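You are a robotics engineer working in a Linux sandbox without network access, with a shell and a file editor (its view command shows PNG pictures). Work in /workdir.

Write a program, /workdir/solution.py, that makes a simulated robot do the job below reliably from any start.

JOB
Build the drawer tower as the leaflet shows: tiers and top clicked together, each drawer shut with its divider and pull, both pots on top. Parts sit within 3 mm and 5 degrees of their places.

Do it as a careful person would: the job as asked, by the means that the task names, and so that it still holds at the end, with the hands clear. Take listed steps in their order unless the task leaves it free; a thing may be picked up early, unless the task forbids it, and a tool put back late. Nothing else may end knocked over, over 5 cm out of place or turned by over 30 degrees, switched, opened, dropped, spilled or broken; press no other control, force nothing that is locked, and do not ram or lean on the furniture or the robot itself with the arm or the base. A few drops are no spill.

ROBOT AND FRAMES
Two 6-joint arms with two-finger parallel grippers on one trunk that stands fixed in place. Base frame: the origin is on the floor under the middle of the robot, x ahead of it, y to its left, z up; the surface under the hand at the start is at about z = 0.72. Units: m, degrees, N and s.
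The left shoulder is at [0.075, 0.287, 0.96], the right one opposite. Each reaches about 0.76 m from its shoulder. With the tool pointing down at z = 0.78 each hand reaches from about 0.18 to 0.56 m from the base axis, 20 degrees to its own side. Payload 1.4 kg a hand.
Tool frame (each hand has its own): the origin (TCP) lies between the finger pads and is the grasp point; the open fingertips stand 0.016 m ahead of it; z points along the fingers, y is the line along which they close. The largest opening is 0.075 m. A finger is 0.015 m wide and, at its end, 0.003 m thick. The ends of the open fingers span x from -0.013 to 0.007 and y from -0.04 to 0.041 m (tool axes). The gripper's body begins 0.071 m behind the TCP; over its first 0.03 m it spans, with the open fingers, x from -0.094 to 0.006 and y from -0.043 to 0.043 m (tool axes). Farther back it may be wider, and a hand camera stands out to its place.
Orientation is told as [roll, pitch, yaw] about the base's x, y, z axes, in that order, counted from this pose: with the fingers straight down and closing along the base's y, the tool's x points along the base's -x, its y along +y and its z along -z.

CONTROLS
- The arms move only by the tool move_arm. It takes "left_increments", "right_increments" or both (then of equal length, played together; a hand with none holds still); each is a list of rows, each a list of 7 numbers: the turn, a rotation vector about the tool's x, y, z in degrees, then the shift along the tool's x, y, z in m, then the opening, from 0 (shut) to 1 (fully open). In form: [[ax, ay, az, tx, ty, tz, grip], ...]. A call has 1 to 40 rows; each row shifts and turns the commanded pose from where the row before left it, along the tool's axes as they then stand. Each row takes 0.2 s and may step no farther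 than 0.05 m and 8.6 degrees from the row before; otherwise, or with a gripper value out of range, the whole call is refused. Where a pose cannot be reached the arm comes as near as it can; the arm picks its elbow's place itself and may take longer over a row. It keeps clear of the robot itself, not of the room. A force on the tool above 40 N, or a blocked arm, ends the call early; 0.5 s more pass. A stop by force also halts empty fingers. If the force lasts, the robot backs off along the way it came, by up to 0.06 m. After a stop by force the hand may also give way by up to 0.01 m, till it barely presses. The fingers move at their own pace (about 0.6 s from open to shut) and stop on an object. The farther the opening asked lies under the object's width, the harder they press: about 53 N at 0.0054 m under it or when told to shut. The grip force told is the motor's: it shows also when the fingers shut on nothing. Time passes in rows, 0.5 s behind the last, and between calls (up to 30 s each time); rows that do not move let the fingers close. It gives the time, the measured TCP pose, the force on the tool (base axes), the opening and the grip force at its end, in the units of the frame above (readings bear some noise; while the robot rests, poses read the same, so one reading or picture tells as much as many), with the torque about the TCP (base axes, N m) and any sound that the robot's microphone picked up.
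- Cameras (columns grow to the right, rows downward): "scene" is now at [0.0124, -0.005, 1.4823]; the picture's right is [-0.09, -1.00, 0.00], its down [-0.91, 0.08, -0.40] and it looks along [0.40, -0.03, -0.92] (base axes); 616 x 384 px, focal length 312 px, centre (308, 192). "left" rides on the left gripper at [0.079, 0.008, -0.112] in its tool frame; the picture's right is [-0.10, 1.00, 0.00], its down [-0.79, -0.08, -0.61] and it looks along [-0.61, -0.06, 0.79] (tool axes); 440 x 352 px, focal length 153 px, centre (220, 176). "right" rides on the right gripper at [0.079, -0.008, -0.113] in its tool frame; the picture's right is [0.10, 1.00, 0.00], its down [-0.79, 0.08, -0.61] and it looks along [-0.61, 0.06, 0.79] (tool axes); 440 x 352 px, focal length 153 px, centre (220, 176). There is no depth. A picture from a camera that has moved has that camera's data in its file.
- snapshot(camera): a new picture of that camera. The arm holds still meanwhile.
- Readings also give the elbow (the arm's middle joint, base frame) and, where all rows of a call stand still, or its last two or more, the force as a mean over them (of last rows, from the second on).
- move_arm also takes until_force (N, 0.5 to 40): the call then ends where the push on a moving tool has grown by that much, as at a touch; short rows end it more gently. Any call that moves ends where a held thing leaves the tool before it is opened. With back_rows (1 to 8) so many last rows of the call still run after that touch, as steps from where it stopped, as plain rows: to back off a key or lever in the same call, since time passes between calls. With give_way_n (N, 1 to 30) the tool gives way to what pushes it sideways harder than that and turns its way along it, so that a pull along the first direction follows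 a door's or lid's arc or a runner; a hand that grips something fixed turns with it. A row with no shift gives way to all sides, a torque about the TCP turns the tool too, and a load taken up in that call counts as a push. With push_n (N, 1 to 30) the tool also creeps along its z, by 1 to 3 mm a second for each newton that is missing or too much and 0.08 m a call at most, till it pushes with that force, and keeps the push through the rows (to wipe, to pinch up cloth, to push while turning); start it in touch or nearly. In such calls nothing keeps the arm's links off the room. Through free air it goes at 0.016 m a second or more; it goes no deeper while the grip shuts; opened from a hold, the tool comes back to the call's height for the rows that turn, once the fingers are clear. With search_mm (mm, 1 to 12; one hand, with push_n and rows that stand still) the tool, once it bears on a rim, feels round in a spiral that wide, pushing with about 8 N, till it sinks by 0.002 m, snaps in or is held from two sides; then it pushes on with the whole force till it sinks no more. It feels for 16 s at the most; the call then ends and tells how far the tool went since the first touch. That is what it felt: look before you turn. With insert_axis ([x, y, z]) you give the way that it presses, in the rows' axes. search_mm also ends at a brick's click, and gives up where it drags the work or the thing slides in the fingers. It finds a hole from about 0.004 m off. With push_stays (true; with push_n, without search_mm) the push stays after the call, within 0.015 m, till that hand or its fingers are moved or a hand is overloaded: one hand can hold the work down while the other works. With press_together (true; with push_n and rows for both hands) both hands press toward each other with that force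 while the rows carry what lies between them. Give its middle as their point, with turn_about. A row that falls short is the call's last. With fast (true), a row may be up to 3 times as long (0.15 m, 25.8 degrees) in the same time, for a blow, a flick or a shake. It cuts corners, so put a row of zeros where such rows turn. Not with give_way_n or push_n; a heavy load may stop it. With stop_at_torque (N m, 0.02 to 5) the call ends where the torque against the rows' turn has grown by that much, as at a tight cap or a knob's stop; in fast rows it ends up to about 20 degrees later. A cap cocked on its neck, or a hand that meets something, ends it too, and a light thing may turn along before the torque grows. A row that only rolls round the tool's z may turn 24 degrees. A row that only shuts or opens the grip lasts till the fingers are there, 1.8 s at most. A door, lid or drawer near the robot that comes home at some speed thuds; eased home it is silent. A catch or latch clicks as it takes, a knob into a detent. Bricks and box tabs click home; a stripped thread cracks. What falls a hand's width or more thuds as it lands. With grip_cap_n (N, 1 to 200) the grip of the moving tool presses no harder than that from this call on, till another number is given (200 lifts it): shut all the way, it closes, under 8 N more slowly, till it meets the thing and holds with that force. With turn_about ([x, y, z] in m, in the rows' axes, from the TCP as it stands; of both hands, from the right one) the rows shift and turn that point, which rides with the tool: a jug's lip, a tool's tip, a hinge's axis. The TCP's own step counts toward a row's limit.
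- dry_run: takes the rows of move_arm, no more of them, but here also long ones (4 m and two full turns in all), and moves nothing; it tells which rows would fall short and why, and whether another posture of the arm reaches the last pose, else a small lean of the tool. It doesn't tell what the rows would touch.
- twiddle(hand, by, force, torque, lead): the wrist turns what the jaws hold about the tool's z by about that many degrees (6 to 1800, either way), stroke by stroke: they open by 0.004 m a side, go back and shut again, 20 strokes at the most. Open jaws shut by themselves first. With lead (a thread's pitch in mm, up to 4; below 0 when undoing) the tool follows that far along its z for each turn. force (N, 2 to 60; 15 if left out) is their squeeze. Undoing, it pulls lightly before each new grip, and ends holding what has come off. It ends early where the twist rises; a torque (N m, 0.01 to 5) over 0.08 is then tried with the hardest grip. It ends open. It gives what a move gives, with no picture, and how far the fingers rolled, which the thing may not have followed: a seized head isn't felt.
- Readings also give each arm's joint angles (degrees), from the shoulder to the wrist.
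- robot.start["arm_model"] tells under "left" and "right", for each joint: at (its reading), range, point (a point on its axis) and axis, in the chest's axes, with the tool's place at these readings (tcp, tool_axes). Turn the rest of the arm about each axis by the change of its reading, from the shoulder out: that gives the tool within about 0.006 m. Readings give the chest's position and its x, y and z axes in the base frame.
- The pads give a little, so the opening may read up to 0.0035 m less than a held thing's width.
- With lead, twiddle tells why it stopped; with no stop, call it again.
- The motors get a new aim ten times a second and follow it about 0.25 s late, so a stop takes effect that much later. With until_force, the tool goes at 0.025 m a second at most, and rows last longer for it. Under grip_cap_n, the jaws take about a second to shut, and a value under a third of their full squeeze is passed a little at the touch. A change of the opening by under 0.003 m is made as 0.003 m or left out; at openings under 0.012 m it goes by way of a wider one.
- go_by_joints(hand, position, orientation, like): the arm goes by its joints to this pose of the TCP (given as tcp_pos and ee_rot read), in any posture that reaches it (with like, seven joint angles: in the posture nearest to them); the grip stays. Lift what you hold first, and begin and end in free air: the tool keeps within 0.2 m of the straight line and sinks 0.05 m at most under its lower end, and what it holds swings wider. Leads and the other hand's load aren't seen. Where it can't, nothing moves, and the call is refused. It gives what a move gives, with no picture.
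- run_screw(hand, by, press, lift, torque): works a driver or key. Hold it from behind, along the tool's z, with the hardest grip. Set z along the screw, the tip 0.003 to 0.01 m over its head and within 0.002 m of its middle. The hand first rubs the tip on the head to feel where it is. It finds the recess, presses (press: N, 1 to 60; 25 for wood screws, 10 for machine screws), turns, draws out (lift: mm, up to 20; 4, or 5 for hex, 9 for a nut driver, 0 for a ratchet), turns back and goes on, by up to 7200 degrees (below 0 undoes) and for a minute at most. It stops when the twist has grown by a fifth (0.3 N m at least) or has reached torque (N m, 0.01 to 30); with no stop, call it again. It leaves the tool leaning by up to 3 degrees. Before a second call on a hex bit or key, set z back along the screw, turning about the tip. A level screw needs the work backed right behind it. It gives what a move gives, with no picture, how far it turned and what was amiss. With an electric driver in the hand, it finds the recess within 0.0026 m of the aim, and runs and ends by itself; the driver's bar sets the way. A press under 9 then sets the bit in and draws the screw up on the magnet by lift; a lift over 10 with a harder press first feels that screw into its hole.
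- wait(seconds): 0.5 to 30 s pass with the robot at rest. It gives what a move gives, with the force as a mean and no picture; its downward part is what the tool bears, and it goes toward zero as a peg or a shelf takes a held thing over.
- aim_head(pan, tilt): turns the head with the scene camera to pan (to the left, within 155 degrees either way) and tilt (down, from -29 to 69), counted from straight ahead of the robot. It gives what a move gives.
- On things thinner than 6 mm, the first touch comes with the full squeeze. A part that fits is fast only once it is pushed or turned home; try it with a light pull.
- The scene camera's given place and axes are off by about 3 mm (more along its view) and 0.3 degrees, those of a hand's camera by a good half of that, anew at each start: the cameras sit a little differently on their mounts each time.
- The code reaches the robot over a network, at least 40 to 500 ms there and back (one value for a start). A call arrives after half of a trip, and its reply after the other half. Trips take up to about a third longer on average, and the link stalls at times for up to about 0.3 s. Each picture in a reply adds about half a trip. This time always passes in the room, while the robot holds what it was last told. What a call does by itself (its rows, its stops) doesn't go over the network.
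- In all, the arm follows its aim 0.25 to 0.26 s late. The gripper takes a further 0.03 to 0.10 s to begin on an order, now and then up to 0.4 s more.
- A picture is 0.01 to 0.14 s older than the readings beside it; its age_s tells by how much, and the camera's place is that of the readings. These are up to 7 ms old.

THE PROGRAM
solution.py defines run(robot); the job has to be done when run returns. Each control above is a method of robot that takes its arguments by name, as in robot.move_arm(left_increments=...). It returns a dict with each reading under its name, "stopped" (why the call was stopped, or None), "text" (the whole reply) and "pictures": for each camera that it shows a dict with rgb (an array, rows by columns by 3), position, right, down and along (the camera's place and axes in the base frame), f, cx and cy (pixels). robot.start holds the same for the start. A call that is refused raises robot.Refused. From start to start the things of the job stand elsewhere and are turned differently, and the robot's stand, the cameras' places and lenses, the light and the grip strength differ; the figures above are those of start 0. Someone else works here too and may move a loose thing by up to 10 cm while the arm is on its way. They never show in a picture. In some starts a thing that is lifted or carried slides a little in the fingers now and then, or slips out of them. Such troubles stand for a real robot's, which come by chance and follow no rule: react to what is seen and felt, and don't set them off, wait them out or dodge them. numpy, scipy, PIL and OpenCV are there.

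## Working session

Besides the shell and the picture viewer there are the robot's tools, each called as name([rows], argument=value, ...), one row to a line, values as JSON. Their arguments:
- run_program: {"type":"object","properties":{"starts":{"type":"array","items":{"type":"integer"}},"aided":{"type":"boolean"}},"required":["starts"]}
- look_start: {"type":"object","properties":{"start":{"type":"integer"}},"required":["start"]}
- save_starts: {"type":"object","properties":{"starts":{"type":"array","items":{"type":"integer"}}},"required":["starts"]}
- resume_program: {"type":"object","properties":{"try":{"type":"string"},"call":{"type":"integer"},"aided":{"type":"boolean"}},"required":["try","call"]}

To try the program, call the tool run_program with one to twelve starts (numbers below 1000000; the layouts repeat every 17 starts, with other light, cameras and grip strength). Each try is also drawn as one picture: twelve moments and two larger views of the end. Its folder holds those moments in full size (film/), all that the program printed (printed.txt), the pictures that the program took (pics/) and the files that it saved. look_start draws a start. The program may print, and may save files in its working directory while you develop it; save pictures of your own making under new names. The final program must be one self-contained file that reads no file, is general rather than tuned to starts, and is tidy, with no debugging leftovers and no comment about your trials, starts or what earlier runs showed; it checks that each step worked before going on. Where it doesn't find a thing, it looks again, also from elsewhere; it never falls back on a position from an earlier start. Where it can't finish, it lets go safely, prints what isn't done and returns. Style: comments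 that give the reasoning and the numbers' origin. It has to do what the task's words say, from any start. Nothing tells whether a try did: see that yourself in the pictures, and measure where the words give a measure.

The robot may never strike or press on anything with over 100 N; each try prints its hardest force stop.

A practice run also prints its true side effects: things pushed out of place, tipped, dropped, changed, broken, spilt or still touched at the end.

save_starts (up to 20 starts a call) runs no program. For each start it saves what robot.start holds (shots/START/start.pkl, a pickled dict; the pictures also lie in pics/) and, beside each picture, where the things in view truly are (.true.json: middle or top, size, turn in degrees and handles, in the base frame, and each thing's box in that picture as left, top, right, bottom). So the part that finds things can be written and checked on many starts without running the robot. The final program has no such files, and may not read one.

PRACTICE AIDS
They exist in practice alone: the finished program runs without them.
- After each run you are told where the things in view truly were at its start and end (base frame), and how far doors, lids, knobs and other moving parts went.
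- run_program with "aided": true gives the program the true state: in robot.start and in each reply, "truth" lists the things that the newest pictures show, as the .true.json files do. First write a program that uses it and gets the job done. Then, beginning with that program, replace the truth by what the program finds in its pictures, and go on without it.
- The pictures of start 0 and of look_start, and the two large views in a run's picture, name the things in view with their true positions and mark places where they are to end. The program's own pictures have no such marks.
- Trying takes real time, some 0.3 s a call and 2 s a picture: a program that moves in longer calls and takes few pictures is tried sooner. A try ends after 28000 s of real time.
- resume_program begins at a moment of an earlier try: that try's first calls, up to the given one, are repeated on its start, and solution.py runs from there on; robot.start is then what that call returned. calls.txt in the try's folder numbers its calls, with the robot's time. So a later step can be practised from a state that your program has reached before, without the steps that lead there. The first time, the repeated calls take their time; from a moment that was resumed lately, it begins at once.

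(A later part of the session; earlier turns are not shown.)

View /workdir/v/all0.png

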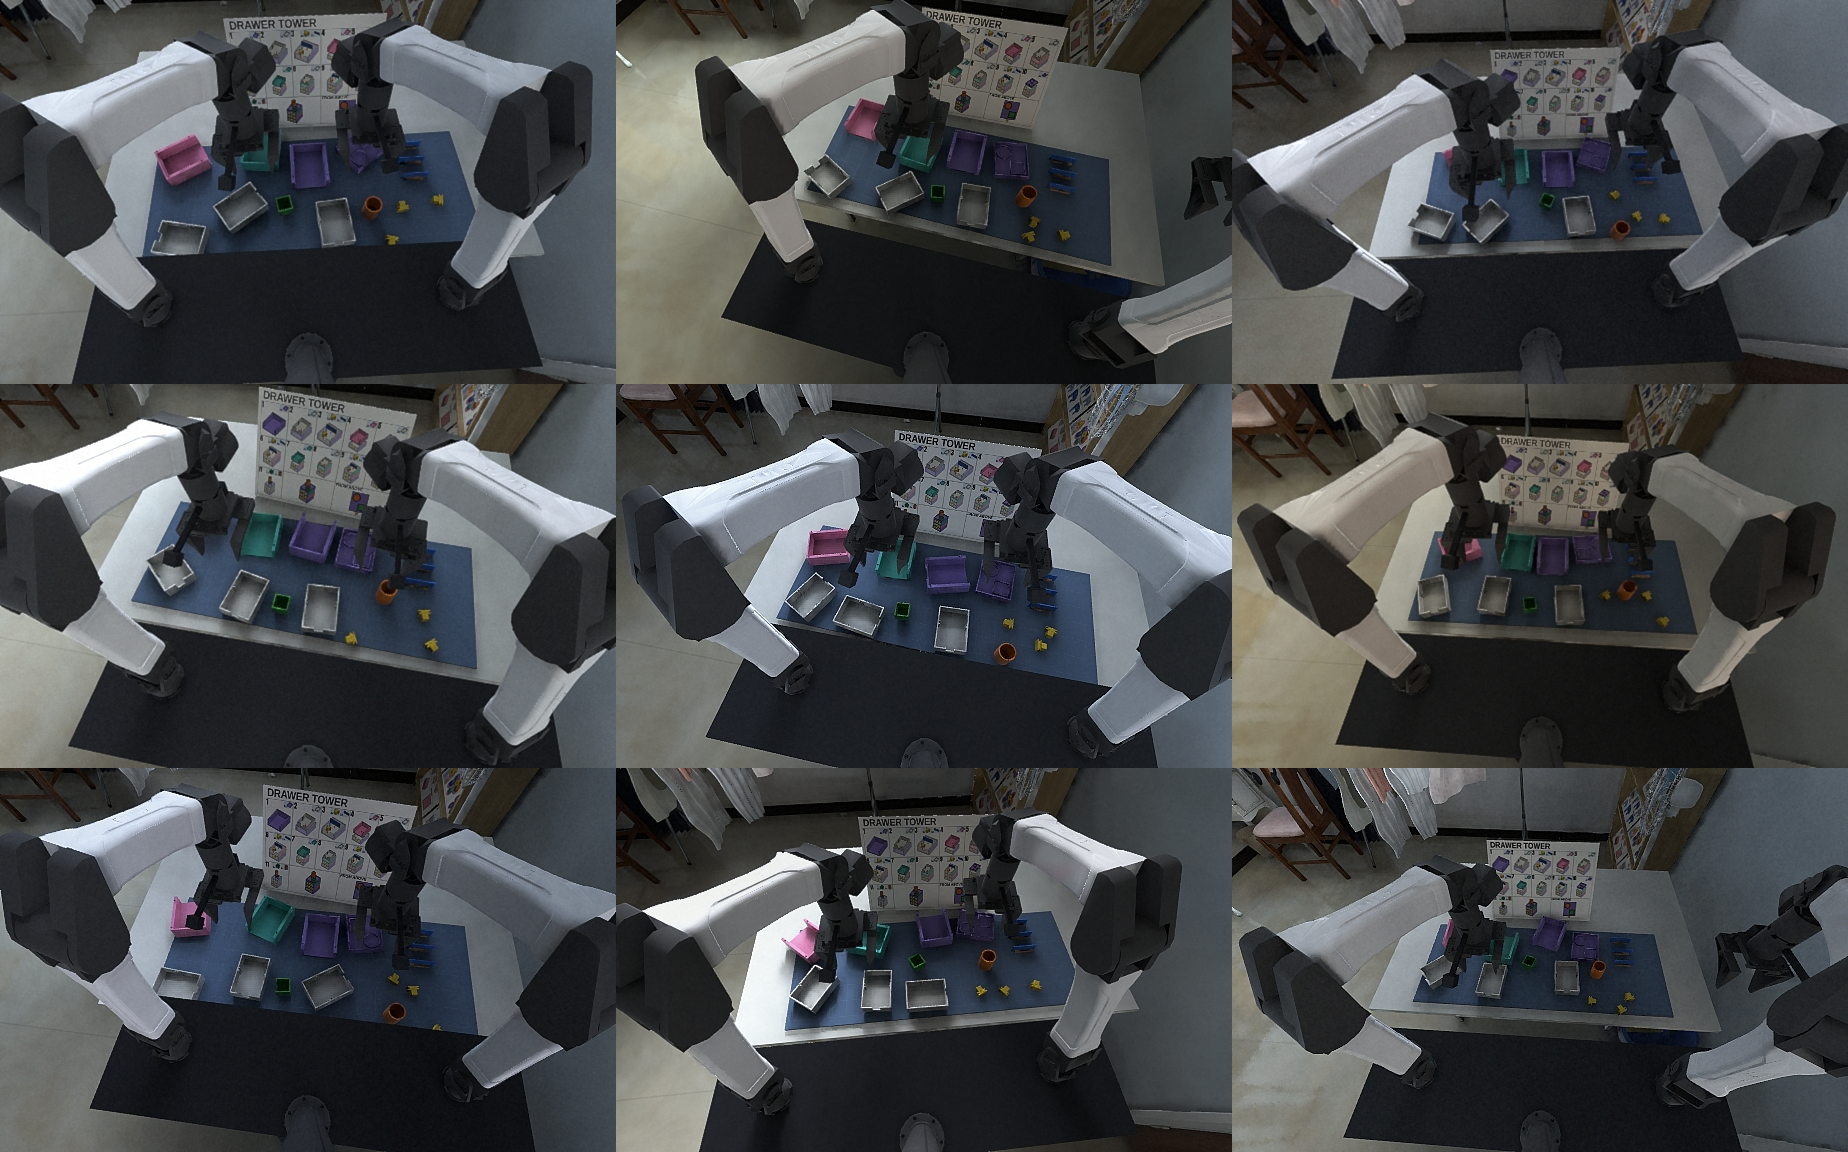

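View /workdir/v/all1.png

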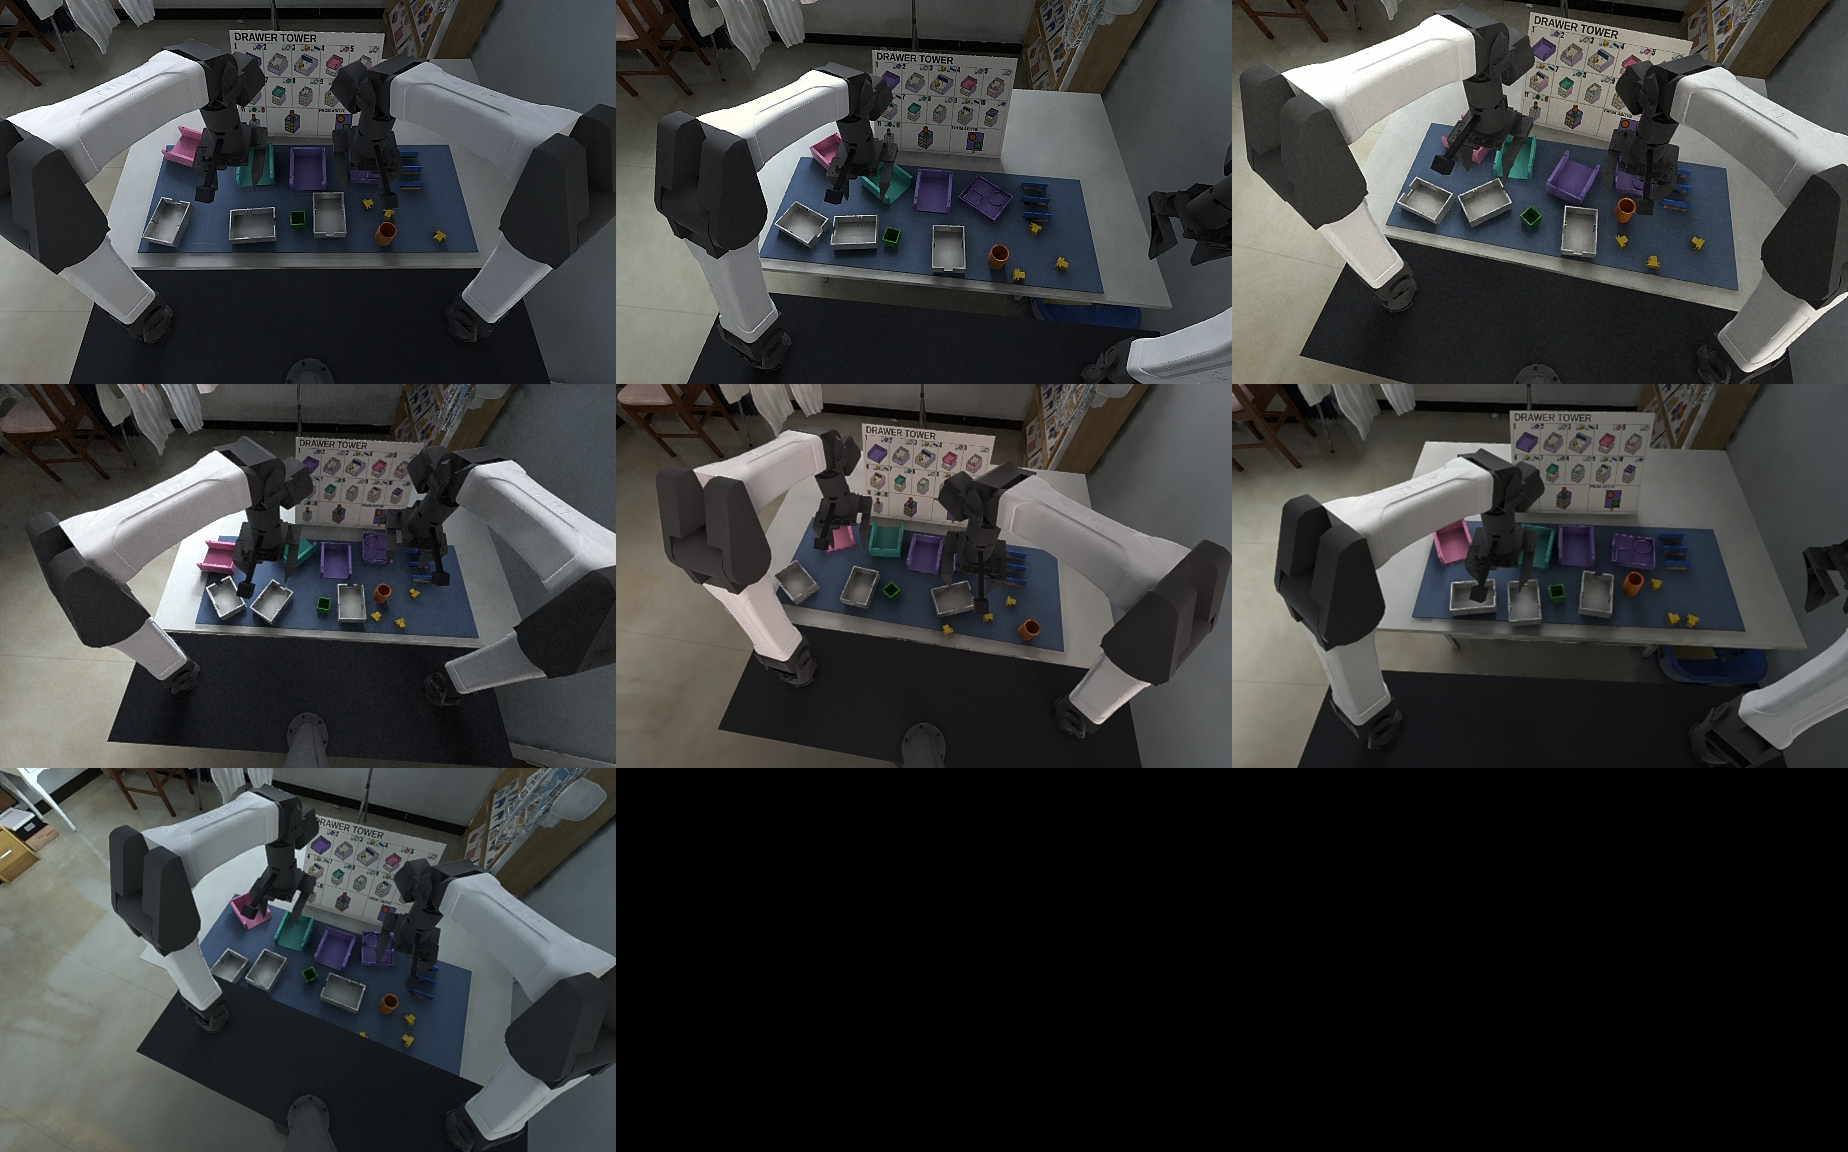

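View /workdir/runs/002_start1/pics/000_scene.png

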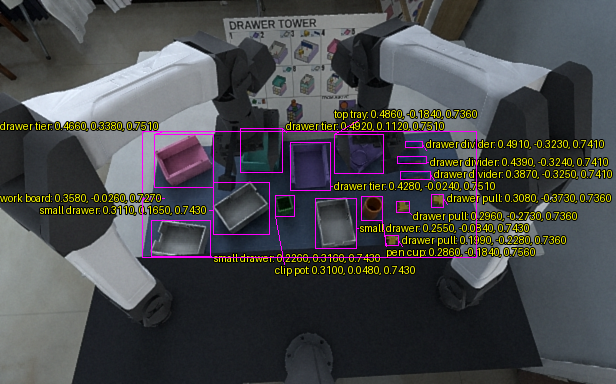

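View /workdir/v/s0_right.png

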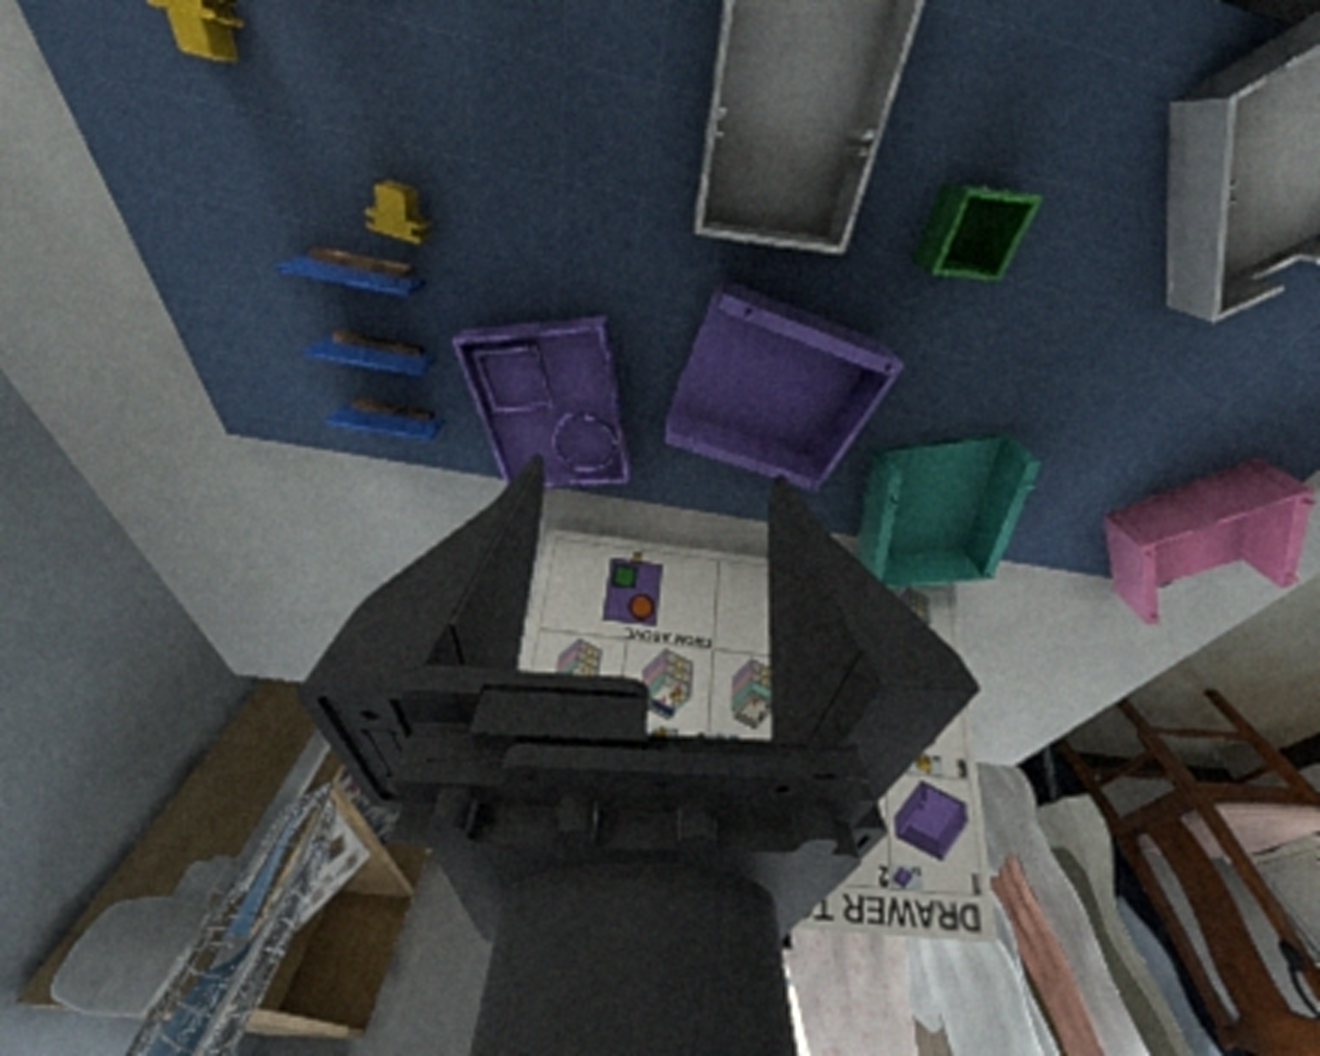

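```bash
cd /workdir; python3 - <<'E'
import json,glob,numpy as np
for s in range(17):
    seen={}
    for f in glob.glob(f'/workdir/shots/{s}/pics/*.true.json'):
        for t in json.load(open(f))['things']:
            seen[(t['name'],tuple(t['centre']))]=t
    b=[t for t in seen.values() if t['name']=='work board'][0]
    def g(n): return ' '.join('(%.2f %.2f %d)'%(t['centre'][0],t['centre'][1],t['yaw']) for t in sorted([t for t in seen.values() if t['name']==n],key=lambda t:t['centre'][1]))
    print(s,len(seen),'B',g('work board'),'T',g('drawer tier'),'D',g('small drawer'),'top',g('top tray'), set(t['name'] for t in seen.values())-{'work board','drawer tier','small drawer','top tray','drawer pull','drawer divider','pen cup','clip pot'})
E
```

```text
0 16 B (0.36 -0.07 -90) T (0.40 -0.08 -9) (0.48 0.09 -70) (0.47 0.33 136) D (0.25 -0.12 -86) (0.23 0.15 134) (0.25 0.33 -35) top (0.45 -0.24 -74) set()
1 16 B (0.36 -0.03 -89) T (0.43 -0.02 -89) (0.49 0.11 84) (0.47 0.34 29) D (0.26 -0.08 -85) (0.31 0.17 35) (0.23 0.32 169) top (0.49 -0.18 37) set()
2 16 B (0.45 0.01 -91) T (0.52 0.00 -91) (0.50 0.15 83) (0.57 0.35 -96) D (0.35 -0.05 -87) (0.34 0.17 -139) (0.34 0.40 151) top (0.53 -0.14 -81) set()
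3 16 B (0.41 -0.08 -90) T (0.48 -0.08 -90) (0.49 0.07 -86) (0.53 0.25 -152) D (0.30 -0.14 -86) (0.30 0.16 -134) (0.30 0.33 159) top (0.55 -0.22 -111) set()
4 16 B (0.41 0.08 -91) T (0.51 0.08 82) (0.50 0.23 -87) (0.54 0.41 -177) D (0.30 0.03 -87) (0.30 0.23 -102) (0.35 0.45 -41) top (0.50 -0.04 -95) set()
5 16 B (0.37 0.03 -92) T (0.43 0.02 14) (0.46 0.18 -88) (0.46 0.41 16) D (0.26 -0.02 -88) (0.25 0.24 -9) (0.29 0.40 63) top (0.45 -0.13 -96) set()
6 16 B (0.41 -0.01 -90) T (0.48 -0.01 -90) (0.49 0.11 -94) (0.50 0.32 28) D (0.31 -0.07 -86) (0.33 0.17 -94) (0.31 0.37 -71) top (0.53 -0.15 -173) set()
7 16 B (0.36 0.02 -90) T (0.43 0.02 -90) (0.47 0.18 -109) (0.45 0.43 103) D (0.27 -0.02 34) (0.28 0.20 -94) (0.22 0.40 -4) top (0.46 -0.11 98) set()
8 16 B (0.41 -0.08 -90) T (0.54 -0.09 95) (0.51 0.13 161) (0.52 0.32 139) D (0.30 -0.04 -1) (0.33 0.10 -94) (0.35 0.29 56) top (0.54 -0.24 -15) set()
9 16 B (0.46 0.02 -90) T (0.60 0.00 -107) (0.52 0.19 82) (0.57 0.36 -88) D (0.40 -0.07 -89) (0.38 0.20 -94) (0.41 0.40 -138) top (0.55 -0.14 -94) set()
10 16 B (0.41 0.00 -90) T (0.48 0.00 -90) (0.50 0.16 -86) (0.56 0.36 161) D (0.34 -0.06 -89) (0.31 0.15 4) (0.32 0.38 78) top (0.51 -0.18 -94) set()
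11 16 B (0.45 0.03 -91) T (0.52 0.03 -91) (0.54 0.18 -37) (0.63 0.36 -40) D (0.34 -0.02 -87) (0.37 0.23 -172) (0.38 0.38 -24) top (0.52 -0.12 146) set()
12 16 B (0.41 0.02 -89) T (0.46 0.01 73) (0.49 0.18 -85) (0.53 0.33 163) D (0.30 -0.03 -85) (0.34 0.23 40) (0.31 0.38 166) top (0.51 -0.16 94) set()
13 16 B (0.40 -0.07 -90) T (0.47 -0.07 -90) (0.51 0.08 48) (0.46 0.34 176) D (0.31 -0.12 92) (0.30 0.14 60) (0.31 0.29 125) top (0.54 -0.23 -94) set()
14 16 B (0.42 0.08 -91) T (0.49 0.08 -91) (0.53 0.22 96) (0.53 0.40 -62) D (0.34 -0.03 23) (0.34 0.26 -95) (0.32 0.47 -38) top (0.51 -0.07 95) set()
15 16 B (0.51 -0.08 -90) T (0.58 -0.08 -90) (0.57 0.05 -98) (0.58 0.30 -66) D (0.42 -0.13 83) (0.39 0.07 98) (0.40 0.20 8) top (0.58 -0.25 173) set()
16 16 B (0.36 0.10 -89) T (0.43 0.10 -89) (0.44 0.26 -85) (0.47 0.44 -35) D (0.29 0.03 -180) (0.27 0.28 -93) (0.22 0.40 -97) top (0.49 -0.03 -74) set()
```

```bash
cd /workdir; cat > xl.py <<'E'
"""exploration helpers (development only)"""
import numpy as np, pickle, cv2
from scipy.spatial.transform import Rotation as Ro
R0=np.diag([-1.,1,-1])
def eul(r,p,y): return Ro.from_euler('xyz',[r,p,y],degrees=True).as_matrix()@R0
def toeul(R): return Ro.from_matrix(R@R0).as_euler('xyz',degrees=True)
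def rv(R): return Ro.from_matrix(R).as_rotvec()
def ex(v): return Ro.from_rotvec(v).as_matrix()
np.set_printoptions(precision=4,suppress=True,linewidth=160)
class X:
    def __init__(s,robot):
        s.r=robot; s.last=robot.start; s.cmd={}; s.g={}; s.log=[]
        for h in('left','right'):
            s.cmd[h]=s.meas(h); s.g[h]=1.0
    def meas(s,h): return np.array(s.last[h+'_tcp_pos']),eul(*s.last[h+'_ee_rot'])
    def rows(s,h,p,R,g,step=0.03,ang=7,n=None):
        p0,Rr=s.cmd[h]; w=rv(Rr.T@R)
        n=n or max(1,int(np.ceil(max(np.linalg.norm(p-p0)/step,np.degrees(np.linalg.norm(w))/ang))))
        out=[];Rc=Rr
        for i in range(n):
            out.append([*np.degrees(w/n),*(Rc.T@((p-p0)/n)),g]); Rc=Rc@ex(w/n)
        return [[float(v) for v in r] for r in out]
    def go(s,h,p,R=None,g=None,step=0.03,ang=7,still=0,**kw):
        p=np.array(p,float); R=s.cmd[h][1] if R is None else R; g=s.g[h] if g is None else g
        rows=s.rows(h,p,R,g,step,ang)+[[0,0,0,0,0,0,g]]*still
        for i in range(0,len(rows),40):
            s.last=s.r.move_arm(**{h+'_increments':rows[i:i+40]},**kw)
        s.cmd[h]=(p,R); s.g[h]=g
        s.rep(h); return s.last
    def rep(s,h):
        m=s.meas(h);p,R=s.cmd[h]
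        print(h,'t=%.1f'%s.last['clock'],'cmd',p,toeul(R).round(1),'err mm',((m[0]-p)*1e3).round(1),'deg',np.degrees(rv(m[1]@R.T)).round(1),'F',s.last[h+'_wrist_force'],'w',s.last[h+'_gripper_width'],'stop',s.last['stopped'],list(s.last.get('pictures',{})))
    def snap(s,c,tag=''):
        r=s.r.snapshot(camera=c); s.log.append((tag,c,dict(r),dict(s.last,pictures=None))); return r
    def save(s,n='log.pkl'): pickle.dump(s.log,open(n,'wb'))
E
cat > solution.py <<'E'
import sys; sys.path.insert(0,'/workdir')
from xl import *
def run(robot):
    import os; print(os.getcwd(), dir(robot))
    x=X(robot)
    x.go('left',[0.25,0.42,1.0],eul(0,0,0)); print(x.last['text'])
    x.go('left',[0.25,0.42,1.0],eul(0,0,0))
    x.go('left',[0.25,0.42,1.0],eul(0,0,0))
    x.go('right',[0.25,-0.42,1.0],eul(0,0,0))
    r=x.snap('scene'); print(r['text'], r.keys())
    robot.aim_head(pan=-3,tilt=45); x.snap('scene')
    for p,e in [([0.45,-0.12,0.92],(0,-20,0)),([0.52,-0.12,0.90],(0,-35,0)),([0.55,-0.08,0.92],(0,-45,0)),([0.55,0.02,0.92],(0,-45,0)),([0.55,-0.16,0.92],(0,-45,0))]:
        x.go('right',p,eul(*e)); x.snap('right')
    x.save()
E
```

```text
(no output)
```

run_program(starts=[0], aided=true)

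```text
start 0: the program ran to its end; ended at 21 s after 17 calls; force stops 0; side effects: none; picture: runs/003_start0/film.png
truly, at the start (base frame, m): drawer tier middle [0.399, -0.083, 0.751], turned -9.0 degrees; drawer pull middle [0.336, -0.334, 0.736], turned -94.0 degrees; small drawer middle [0.229, 0.146, 0.743], turned 134.0 degrees; drawer divider middle [0.48, -0.366, 0.741], turned -90.0 degrees; drawer pull middle [0.273, -0.417, 0.736], turned 90.0 degrees; small drawer middle [0.251, -0.12, 0.743], turned -86.0 degrees; drawer divider middle [0.428, -0.366, 0.741], turned -90.0 degrees; drawer divider middle [0.376, -0.366, 0.741], turned -90.0 degrees; drawer pull middle [0.208, -0.275, 0.736], turned 106.0 degrees; small drawer middle [0.246, 0.327, 0.743], turned -35.0 degrees; pen cup middle [0.204, -0.377, 0.756], turned -73.0 degrees; clip pot middle [0.286, -0.001, 0.743], turned 94.0 degrees; drawer tier middle [0.467, 0.332, 0.751], turned 136.0 degrees; drawer tier middle [0.479, 0.089, 0.751], turned -70.0 degrees; top tray middle [0.449, -0.24, 0.736], turned -74.0 degrees; work board middle [0.356, -0.066, 0.727], turned -90.0 degrees
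truly, at the end (base frame, m): drawer tier middle [0.399, -0.083, 0.751], turned -9.0 degrees; drawer pull middle [0.336, -0.334, 0.736], turned -94.0 degrees; small drawer middle [0.229, 0.146, 0.743], turned 134.0 degrees; drawer divider middle [0.48, -0.366, 0.741], turned -90.0 degrees; drawer pull middle [0.273, -0.417, 0.736], turned 90.0 degrees; small drawer middle [0.251, -0.12, 0.743], turned -86.0 degrees; drawer divider middle [0.428, -0.366, 0.741], turned -90.0 degrees; drawer divider middle [0.376, -0.366, 0.741], turned -90.0 degrees; drawer pull middle [0.208, -0.275, 0.736], turned 106.0 degrees; small drawer middle [0.246, 0.327, 0.743], turned -35.0 degrees; pen cup middle [0.204, -0.377, 0.756], turned -73.0 degrees; clip pot middle [0.286, -0.001, 0.743], turned 94.0 degrees; drawer tier middle [0.467, 0.332, 0.751], turned 136.0 degrees; drawer tier middle [0.479, 0.089, 0.751], turned -70.0 degrees; top tray middle [0.449, -0.24, 0.736], turned -74.0 degrees; drawer tower leaflet middle [0.673, -0.03, 0.853], turned -88.0 degrees
__dict__', '__dir__', '__doc__', '__eq__', '__firstlineno__', '__format__', '__ge__', '__getattr__', '__getattribute__', '__getstate__', '__gt__', '__hash__', '__init__', '__init_subclass__', '__le__', '__lt__', '__module__', '__ne__', '__new__', '__reduce__', '__reduce_ex__', '__repr__', '__setattr__', '__sizeof__', '__static_attributes__', '__str__', '__subclasshook__', '__weakref__', '_answer', '_n', 'start']
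left t=3.0 cmd [0.25 0.42 1.  ] [0. 0. 0.] err mm [-2.5  1.  -1.2] deg [ 0.3  0.6 -0.1] F [-2.9, -2.9, -2.6] w 0.0749 stop None []
clock: 3.0
left_tcp_pos: [0.2475, 0.421, 0.9988]
left_ee_rot: [0.3, 0.6, -0.1]
left_wrist_force: [-2.9, -2.9, -2.6]
left_wrist_torque: [0.07, 0.03, 0.03]
left_gripper_width: 0.0749
left_grasp_force: 0.1
left_joint angles: [-27.2, -2.0, 0.0, 102.3, 80.0, 90.6, -27.3]
left_elbow: [0.0699, 0.305, 1.2242]
right_tcp_pos: [0.358, -0.1661, 0.9525]
right_ee_rot: [0.1, 0.0, 0.0]
right_wrist_force: [0.8, -0.3, 1.0]
right_wrist_torque: [0.0, 0.01, 0.01]
right_gripper_width: 0.0749
right_grasp_force: 0.1
right_joint angles: [21.3, 21.1, 0.0, 85.7, 73.2, 89.9, 21.3]
right_elbow: [0.167, -0.2582, 1.2061]
left joints allow a turn about the tool's z of: [90.0, -160.0]
chest position: [-0.0001, -0.0001, 0.9599]
chest axes: [[1.0, 0.0, 0.0], [0.0, 1.0, 0.0], [0.0, 0.0, 1.0]]
head pan, tilt: [-5.0, 66.6]
left t=4.0 cmd [0.25 0.42 1.  ] [0. 0. 0.] err mm [-2.3  0.9 -1.2] deg [ 0.3  0.5 -0.1] F [-1.0, -1.2, -1.2] w 0.0749 stop None []
left t=4.9 cmd [0.25 0.42 1.  ] [0. 0. 0.] err mm [-2.3  0.9 -1.2] deg [ 0.3  0.5 -0.1] F [-1.7, -1.2, -0.8] w 0.0749 stop None []
right t=7.6 cmd [ 0.25 -0.42  1.  ] [0. 0. 0.] err mm [ 0.1  0.  -0.7] deg [-0.2  0.5 -0.1] F [-0.6, 0.6, -1.2] w 0.0749 stop None []
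taken dict_keys(['stopped', 'text', 'taken', 'truth', 'pictures'])
right t=13.0 cmd [ 0.45 -0.12  0.92] [  0. -20.   0.] err mm [-3.5  0.7  1.3] deg [0.3 0.4 0. ] F [-7.4, -3.5, -3.1] w 0.0749 stop None []
right t=14.7 cmd [ 0.52 -0.12  0.9 ] [  0. -35.   0.] err mm [-1.2  2.4  3.3] deg [0.6 0.1 0.2] F [0.0, 0.4, 0.6] w 0.0749 stop None []
right t=16.1 cmd [ 0.55 -0.08  0.92] [  0. -45.   0.] err mm [-2.9 -0.6 -0.4] deg [0.1 0.7 0.2] F [-5.7, -3.6, -1.4] w 0.0749 stop None []
right t=18.0 cmd [0.55 0.02 0.92] [  0. -45.   0.] err mm [-1.7  1.   0.8] deg [ 0.4 -0.3  0.3] F [-0.5, -1.0, -0.2] w 0.0749 stop None []
right t=20.3 cmd [ 0.55 -0.16  0.92] [  0. -45.   0.] err mm [-1.8  0.7 -2.2] deg [-0.1  0.2 -0.1] F [7.8, 2.9, -0.1] w 0.0749 stop None []
```

```bash
cd /workdir; ls -R runs/003_start0; head -c 300 runs/003_start0/printed.txt; cat runs/003_start0/calls.txt | cut -c1-200; python3 - <<'E'
import pickle,cv2,numpy as np
L=pickle.load(open('runs/003_start0/log.pkl','rb'))
print(L[0][2]['truth'][:2] if isinstance(L[0][2]['truth'],list) else L[0][2]['truth'])
ims=[cv2.resize(np.rot90(l[2]['pictures']['right']['rgb'][:,:,::-1],2),None,fx=2,fy=2,interpolation=cv2.INTER_CUBIC) for l in L[3:7]]
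cv2.imwrite('v/a.png',np.vstack([np.hstack(ims[:2]),np.hstack(ims[2:])]))
im=L[1][2]['pictures']['scene']['rgb'][:,:,::-1]
cv2.imwrite('v/b.png',cv2.resize(im[60:260,190:430],None,fx=5,fy=5,interpolation=cv2.INTER_CUBIC))
E
```

```text
runs/003_start0:
calls.txt
film
film.png
log.pkl
pics
printed.txt
solution.py

runs/003_start0/film:
00_0s.png
01_8s.png
02_8s.png
03_8s.png
04_8s.png
05_10s.png
06_10s.png
07_15s.png
08_15s.png
09_20s.png
10_20s.png
11_21s.png

runs/003_start0/pics:
000_left.json
000_left.png
000_right.json
000_right.png
000_scene.json
000_scene.png
006_scene.json
006_scene.png
008_scene.json
008_scene.png
010_right.json
010_right.png
013_right.json
013_right.png
015_right.json
015_right.png
017_right.json
017_right.png
020_right.json
020_right.png
/workdir/runs/003_start0 ['Refused', '__class__', '__delattr__', '__dict__', '__dir__', '__doc__', '__eq__', '__firstlineno__', '__format__', '__ge__', '__getattr__', '__getattribute__', '__getstate__', '__gt__', '__hash__', '__init__', '__init_subclass__', '__le__', '__lt__', '__module__', '__ne__'1 3.0 s move_arm
2 4.0 s move_arm
3 4.9 s move_arm
4 7.6 s move_arm
5 7.8 s snapshot
6 9.4 s aim_head
7 9.6 s snapshot
8 13.0 s move_arm
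9 13.2 s snapshot
10 14.7 s move_arm
11 14.9 s snapshot
12 16.1 s move_arm
13 16.4 s snapshot
14 18.0 s move_arm
15 18.3 s snapshot
16 20.3 s move_arm
17 20.6 s snapshot
[{'name': 'drawer tier', 'centre': [0.399, -0.083, 0.751], 'size': [0.104, 0.124, 0.05], 'yaw': -9.0, 'tilt': 0, 'foot_top_z': [0.726, 0.776]}, {'name': 'drawer pull', 'centre': [0.336, -0.334, 0.736], 'size': [0.03, 0.024, 0.02], 'yaw': -94.0, 'tilt': 0, 'foot_top_z': [0.726, 0.745]}]
```

View /workdir/v/a.png

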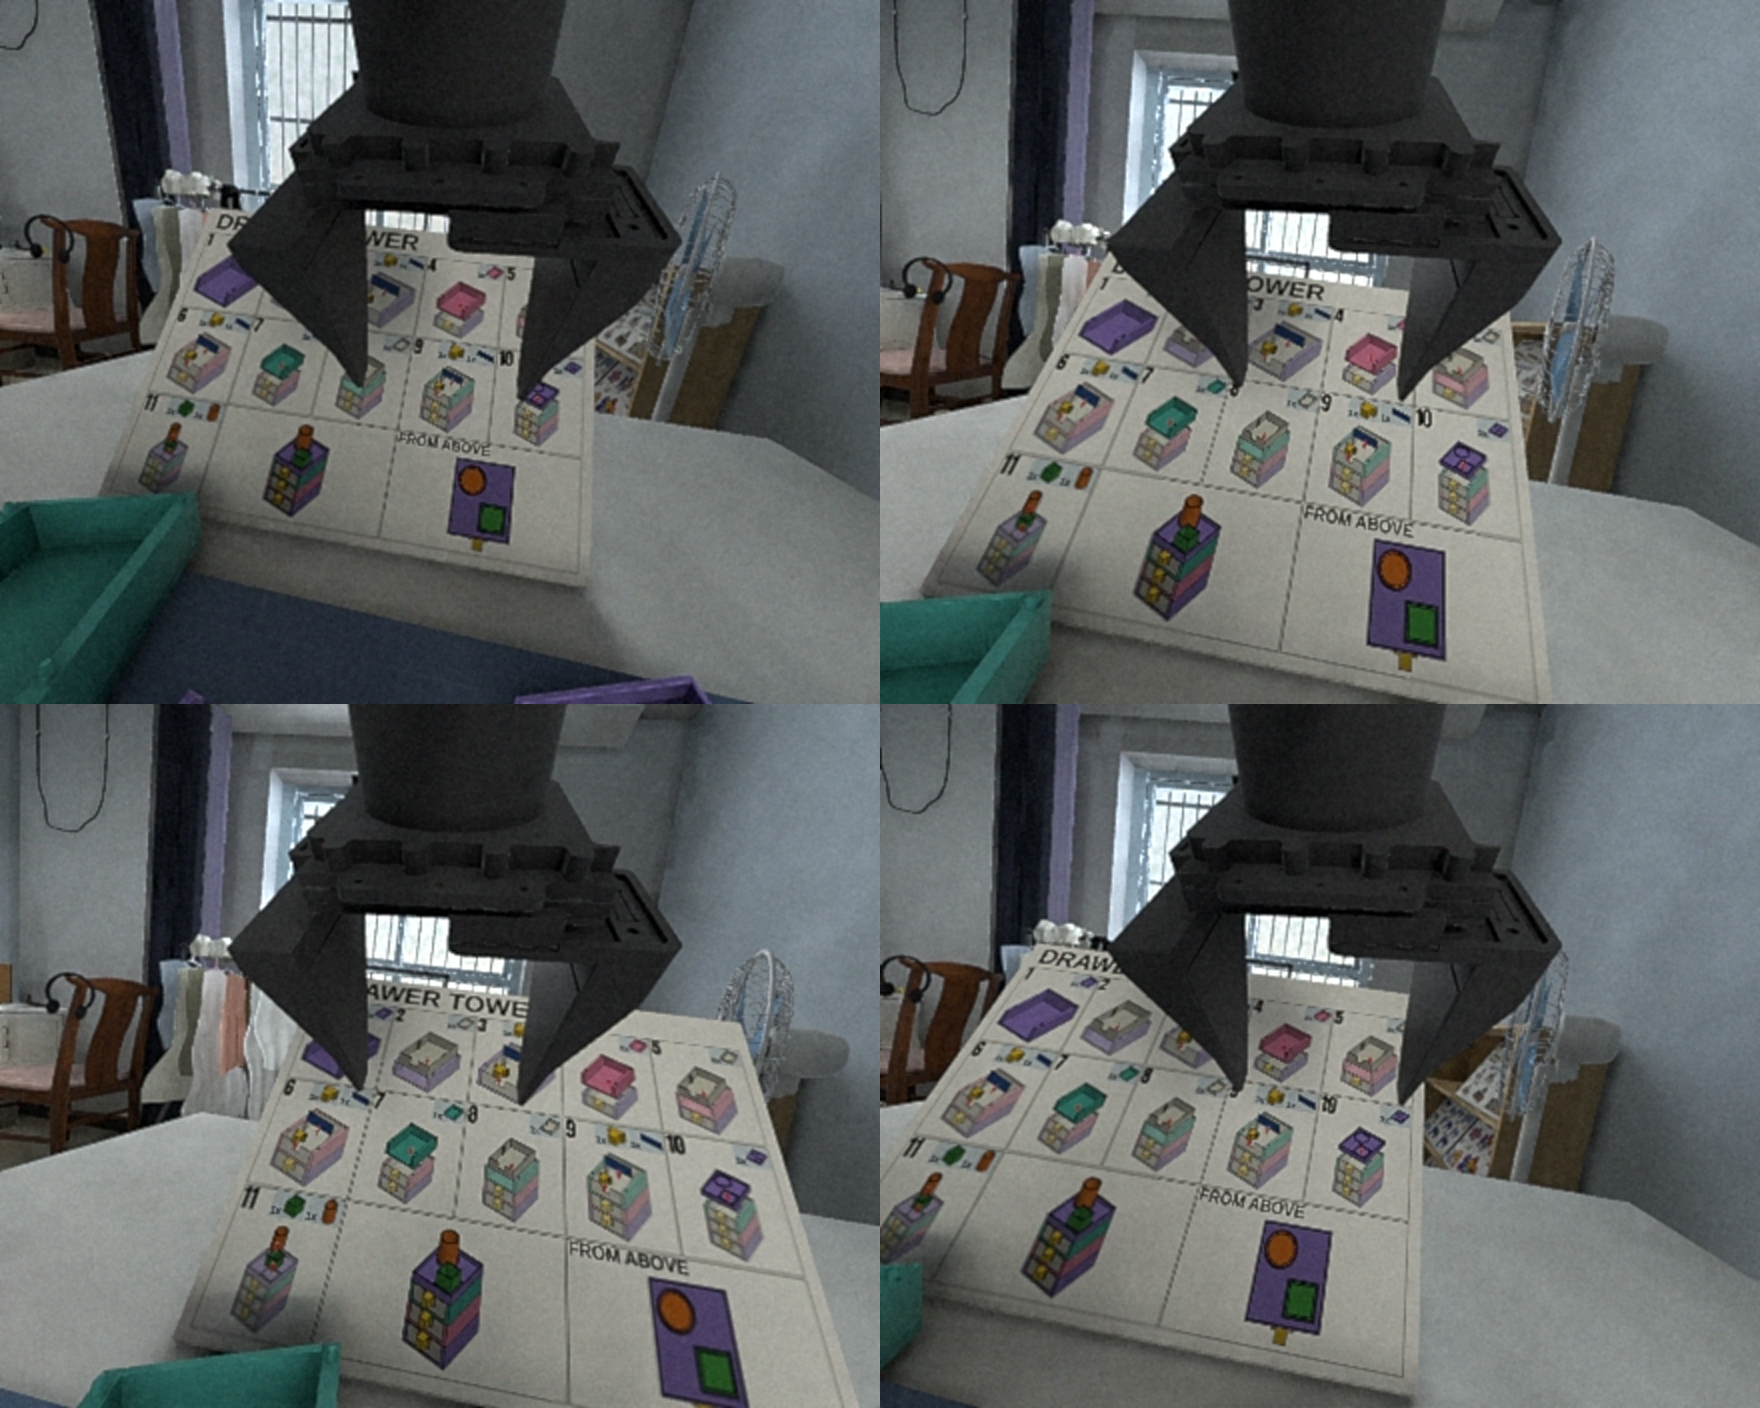

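```bash
cd /workdir; cat > solution.py <<'E'
import sys; sys.path.insert(0,'/workdir')
from xl import *
def run(robot):
    x=X(robot)
    x.go('left',[0.25,0.42,1.0],eul(0,0,0))
    x.go('right',[0.45,-0.1,1.0],eul(0,-40,0))
    for p,e in [([0.645,0.06,0.99],(0,-70,10)),([0.645,-0.02,0.99],(0,-70,10)),([0.645,-0.12,0.99],(0,-70,10)),([0.62,-0.02,0.90],(0,-70,10)),([0.62,0.06,0.88],(0,-70,10))]:
        x.go('right',p,eul(*e)); x.snap('right','leaf')
    x.go('right',[0.45,-0.1,0.95],eul(0,-40,0))
    x.go('right',[0.40,-0.1,0.9],eul(0,0,0))
    def view(h,tag,c,top,yaws,pitch=0,d=0.03,clear=0.03):
        for y in yaws:
            R=eul(0,pitch,y); f=np.array([np.cos(np.radians(y)),np.sin(np.radians(y)),0])
            p=np.array([c[0],c[1],top+clear])+d*f
            x.go(h,p,R); x.snap(h,tag)
    view('right','tier',[0.399,-0.083],0.776,[0,70,-70,140],d=0.05)
    view('right','top',[0.449,-0.24],0.776,[70,0,-70],d=0.05)
    view('right','div',[0.428,-0.366],0.756,[-70,0,70],d=0.04)
    view('right','pull',[0.336,-0.334],0.756,[70,0,-70],d=0.04)
    x.go('right',[0.30,-0.2,0.86],eul(0,0,0))
    view('right','drawer',[0.251,-0.12],0.761,[0,70,140],d=0.04)
    x.go('right',[0.30,-0.2,0.86],eul(0,0,0))
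    x.save()
E
```

```text
(no output)
```

run_program(starts=[0], aided=true)

```text
start 0: the program ran to its end; ended at 65 s after 48 calls; force stops 0; side effects: none; picture: runs/004_start0/film.png
truly, at the start (base frame, m): drawer tier middle [0.399, -0.083, 0.751], turned -9.0 degrees; drawer pull middle [0.336, -0.334, 0.736], turned -94.0 degrees; small drawer middle [0.229, 0.146, 0.743], turned 134.0 degrees; drawer divider middle [0.48, -0.366, 0.741], turned -90.0 degrees; drawer pull middle [0.273, -0.417, 0.736], turned 90.0 degrees; small drawer middle [0.251, -0.12, 0.743], turned -86.0 degrees; drawer divider middle [0.428, -0.366, 0.741], turned -90.0 degrees; drawer divider middle [0.376, -0.366, 0.741], turned -90.0 degrees; drawer pull middle [0.208, -0.275, 0.736], turned 106.0 degrees; small drawer middle [0.246, 0.327, 0.743], turned -35.0 degrees; pen cup middle [0.204, -0.377, 0.756], turned -73.0 degrees; clip pot middle [0.286, -0.001, 0.743], turned 94.0 degrees; drawer tier middle [0.467, 0.332, 0.751], turned 136.0 degrees; drawer tier middle [0.479, 0.089, 0.751], turned -70.0 degrees; top tray middle [0.449, -0.24, 0.736], turned -74.0 degrees; work board middle [0.356, -0.066, 0.727], turned -90.0 degrees
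truly, at the end (base frame, m): drawer tier middle [0.338, -0.059, 0.751], turned -54.0 degrees; drawer pull middle [0.336, -0.334, 0.736], turned -94.0 degrees; small drawer middle [0.229, 0.146, 0.743], turned 134.0 degrees; drawer divider middle [0.48, -0.366, 0.741], turned -90.0 degrees; drawer pull middle [0.273, -0.417, 0.736], turned 90.0 degrees; small drawer middle [0.218, -0.117, 0.743], turned -73.0 degrees; drawer divider middle [0.428, -0.366, 0.741], turned -90.0 degrees; drawer divider middle [0.376, -0.366, 0.741], turned -90.0 degrees; drawer pull middle [0.208, -0.275, 0.736], turned 106.0 degrees; small drawer middle [0.246, 0.327, 0.743], turned -35.0 degrees; pen cup middle [0.204, -0.377, 0.756], turned -73.0 degrees; clip pot middle [0.285, 0.0, 0.743], turned 96.0 degrees; drawer tier middle [0.467, 0.332, 0.751], turned 136.0 degrees; drawer tier middle [0.479, 0.089, 0.751], turned -70.0 degrees; top tray middle [0.449, -0.24, 0.736], turned -74.0 degrees; work board middle [0.356, -0.066, 0.727], turned -90.0 degrees
4161 -0.036   0.806 ] [ 0.  0. 70.] err mm [-0.8 -1.3 -2.5] deg [-0.2  0.3 -0.3] F [10.0, 6.4, -0.1] w 0.0749 stop None []
right t=30.1 cmd [ 0.4161 -0.13    0.806 ] [  0.   0. -70.] err mm [-1.3  1.3 -0.6] deg [-0.2  0.3  0.4] F [6.9, 3.9, -1.6] w 0.0749 stop None []
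right t=32.1 cmd [ 0.3607 -0.0509  0.806 ] [  0.   0. 140.] err mm [ 46.2 -69.1  -1.1] deg [  0.3   0.1 124.3] F [1.8, -0.1, 0.3] w 0.0749 stop None []
right t=33.4 cmd [ 0.4661 -0.193   0.806 ] [ 0.  0. 70.] err mm [-58.4  72.8  -1.1] deg [  -0.3    0.1 -165.7] F [1.6, 0.0, -1.0] w 0.0749 stop None []
right t=34.7 cmd [ 0.499 -0.24   0.806] [0. 0. 0.] err mm [-90.9 119.1  -0.9] deg [ -0.1   0.4 -96.2] F [-0.3, -0.5, -1.0] w 0.0749 stop None []
right t=35.9 cmd [ 0.4661 -0.287   0.806 ] [  0.   0. -70.] err mm [-58.5 166.1  -1.3] deg [  0.1   0.4 -26.1] F [1.4, 0.0, -0.3] w 0.0749 stop None []
right t=38.0 cmd [ 0.4417 -0.4036  0.786 ] [  0.   0. -70.] err mm [-108.1  190.2   -1.7] deg [  0.1   0.4 -26.3] F [2.7, 0.4, -1.4] w 0.0749 stop None []
right t=41.2 cmd [ 0.468 -0.366  0.786] [0. 0. 0.] err mm [-94.2 173.5   0.6] deg [  0.5   0.1 -26.9] F [1.1, -0.5, -0.6] w 0.0749 stop None []
right t=44.5 cmd [ 0.4417 -0.3284  0.786 ] [ 0.  0. 70.] err mm [-72.5 180.7   2.5] deg [  0.6   0.1 -26.8] F [-1.8, -1.4, -0.4] w 0.0749 stop None []
right t=46.3 cmd [ 0.3497 -0.2964  0.786 ] [ 0.  0. 70.] err mm [-46.  216.6   3.1] deg [  0.1  -0.1 -26.3] F [0.4, -0.1, -0.1] w 0.0749 stop None []
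right t=49.6 cmd [ 0.376 -0.334  0.786] [0. 0. 0.] err mm [-71.  212.9   0.5] deg [  0.2   0.6 -25.9] F [2.5, 2.1, 0.1] w 0.0749 stop None []
right t=52.9 cmd [ 0.3497 -0.3716  0.786 ] [  0.   0. -70.] err mm [-80.6 228.   -0.7] deg [  0.2   0.6 -19.8] F [1.0, -0.3, -0.3] w 0.0749 stop None []
right t=56.1 cmd [ 0.3  -0.2   0.86] [0. 0. 0.] err mm [-18.9 233.    4.1] deg [  0.9   0.3 -20.2] F [-3.4, -4.6, -0.3] w 0.0749 stop None []
right t=57.6 cmd [ 0.291 -0.12   0.791] [0. 0. 0.] err mm [  8.9 233.    5.1] deg [  1.    0.2 -19.8] F [-5.5, -9.0, 0.2] w 0.0749 stop None []
right t=60.4 cmd [ 0.2647 -0.0824  0.791 ] [ 0.  0. 70.] err mm [ 26.7 222.3   4.7] deg [  0.7   0.5 -45.6] F [-2.0, -1.9, 0.4] w 0.0749 stop None []
right t=61.7 cmd [ 0.2204 -0.0943  0.791 ] [  0.   0. 140.] err mm [ 68.1 232.5   0. ] deg [  -0.2    0.6 -112.4] F [-2.8, -4.7, -0.2] w 0.0749 stop None []
right t=65.4 cmd [ 0.3  -0.2   0.86] [0. 0. 0.] err mm [-84.5 318.8 -27.1] deg [  0.3   0.6 -53.1] F [-0.8, -3.9, -1.0] w 0.0749 stop None []
```

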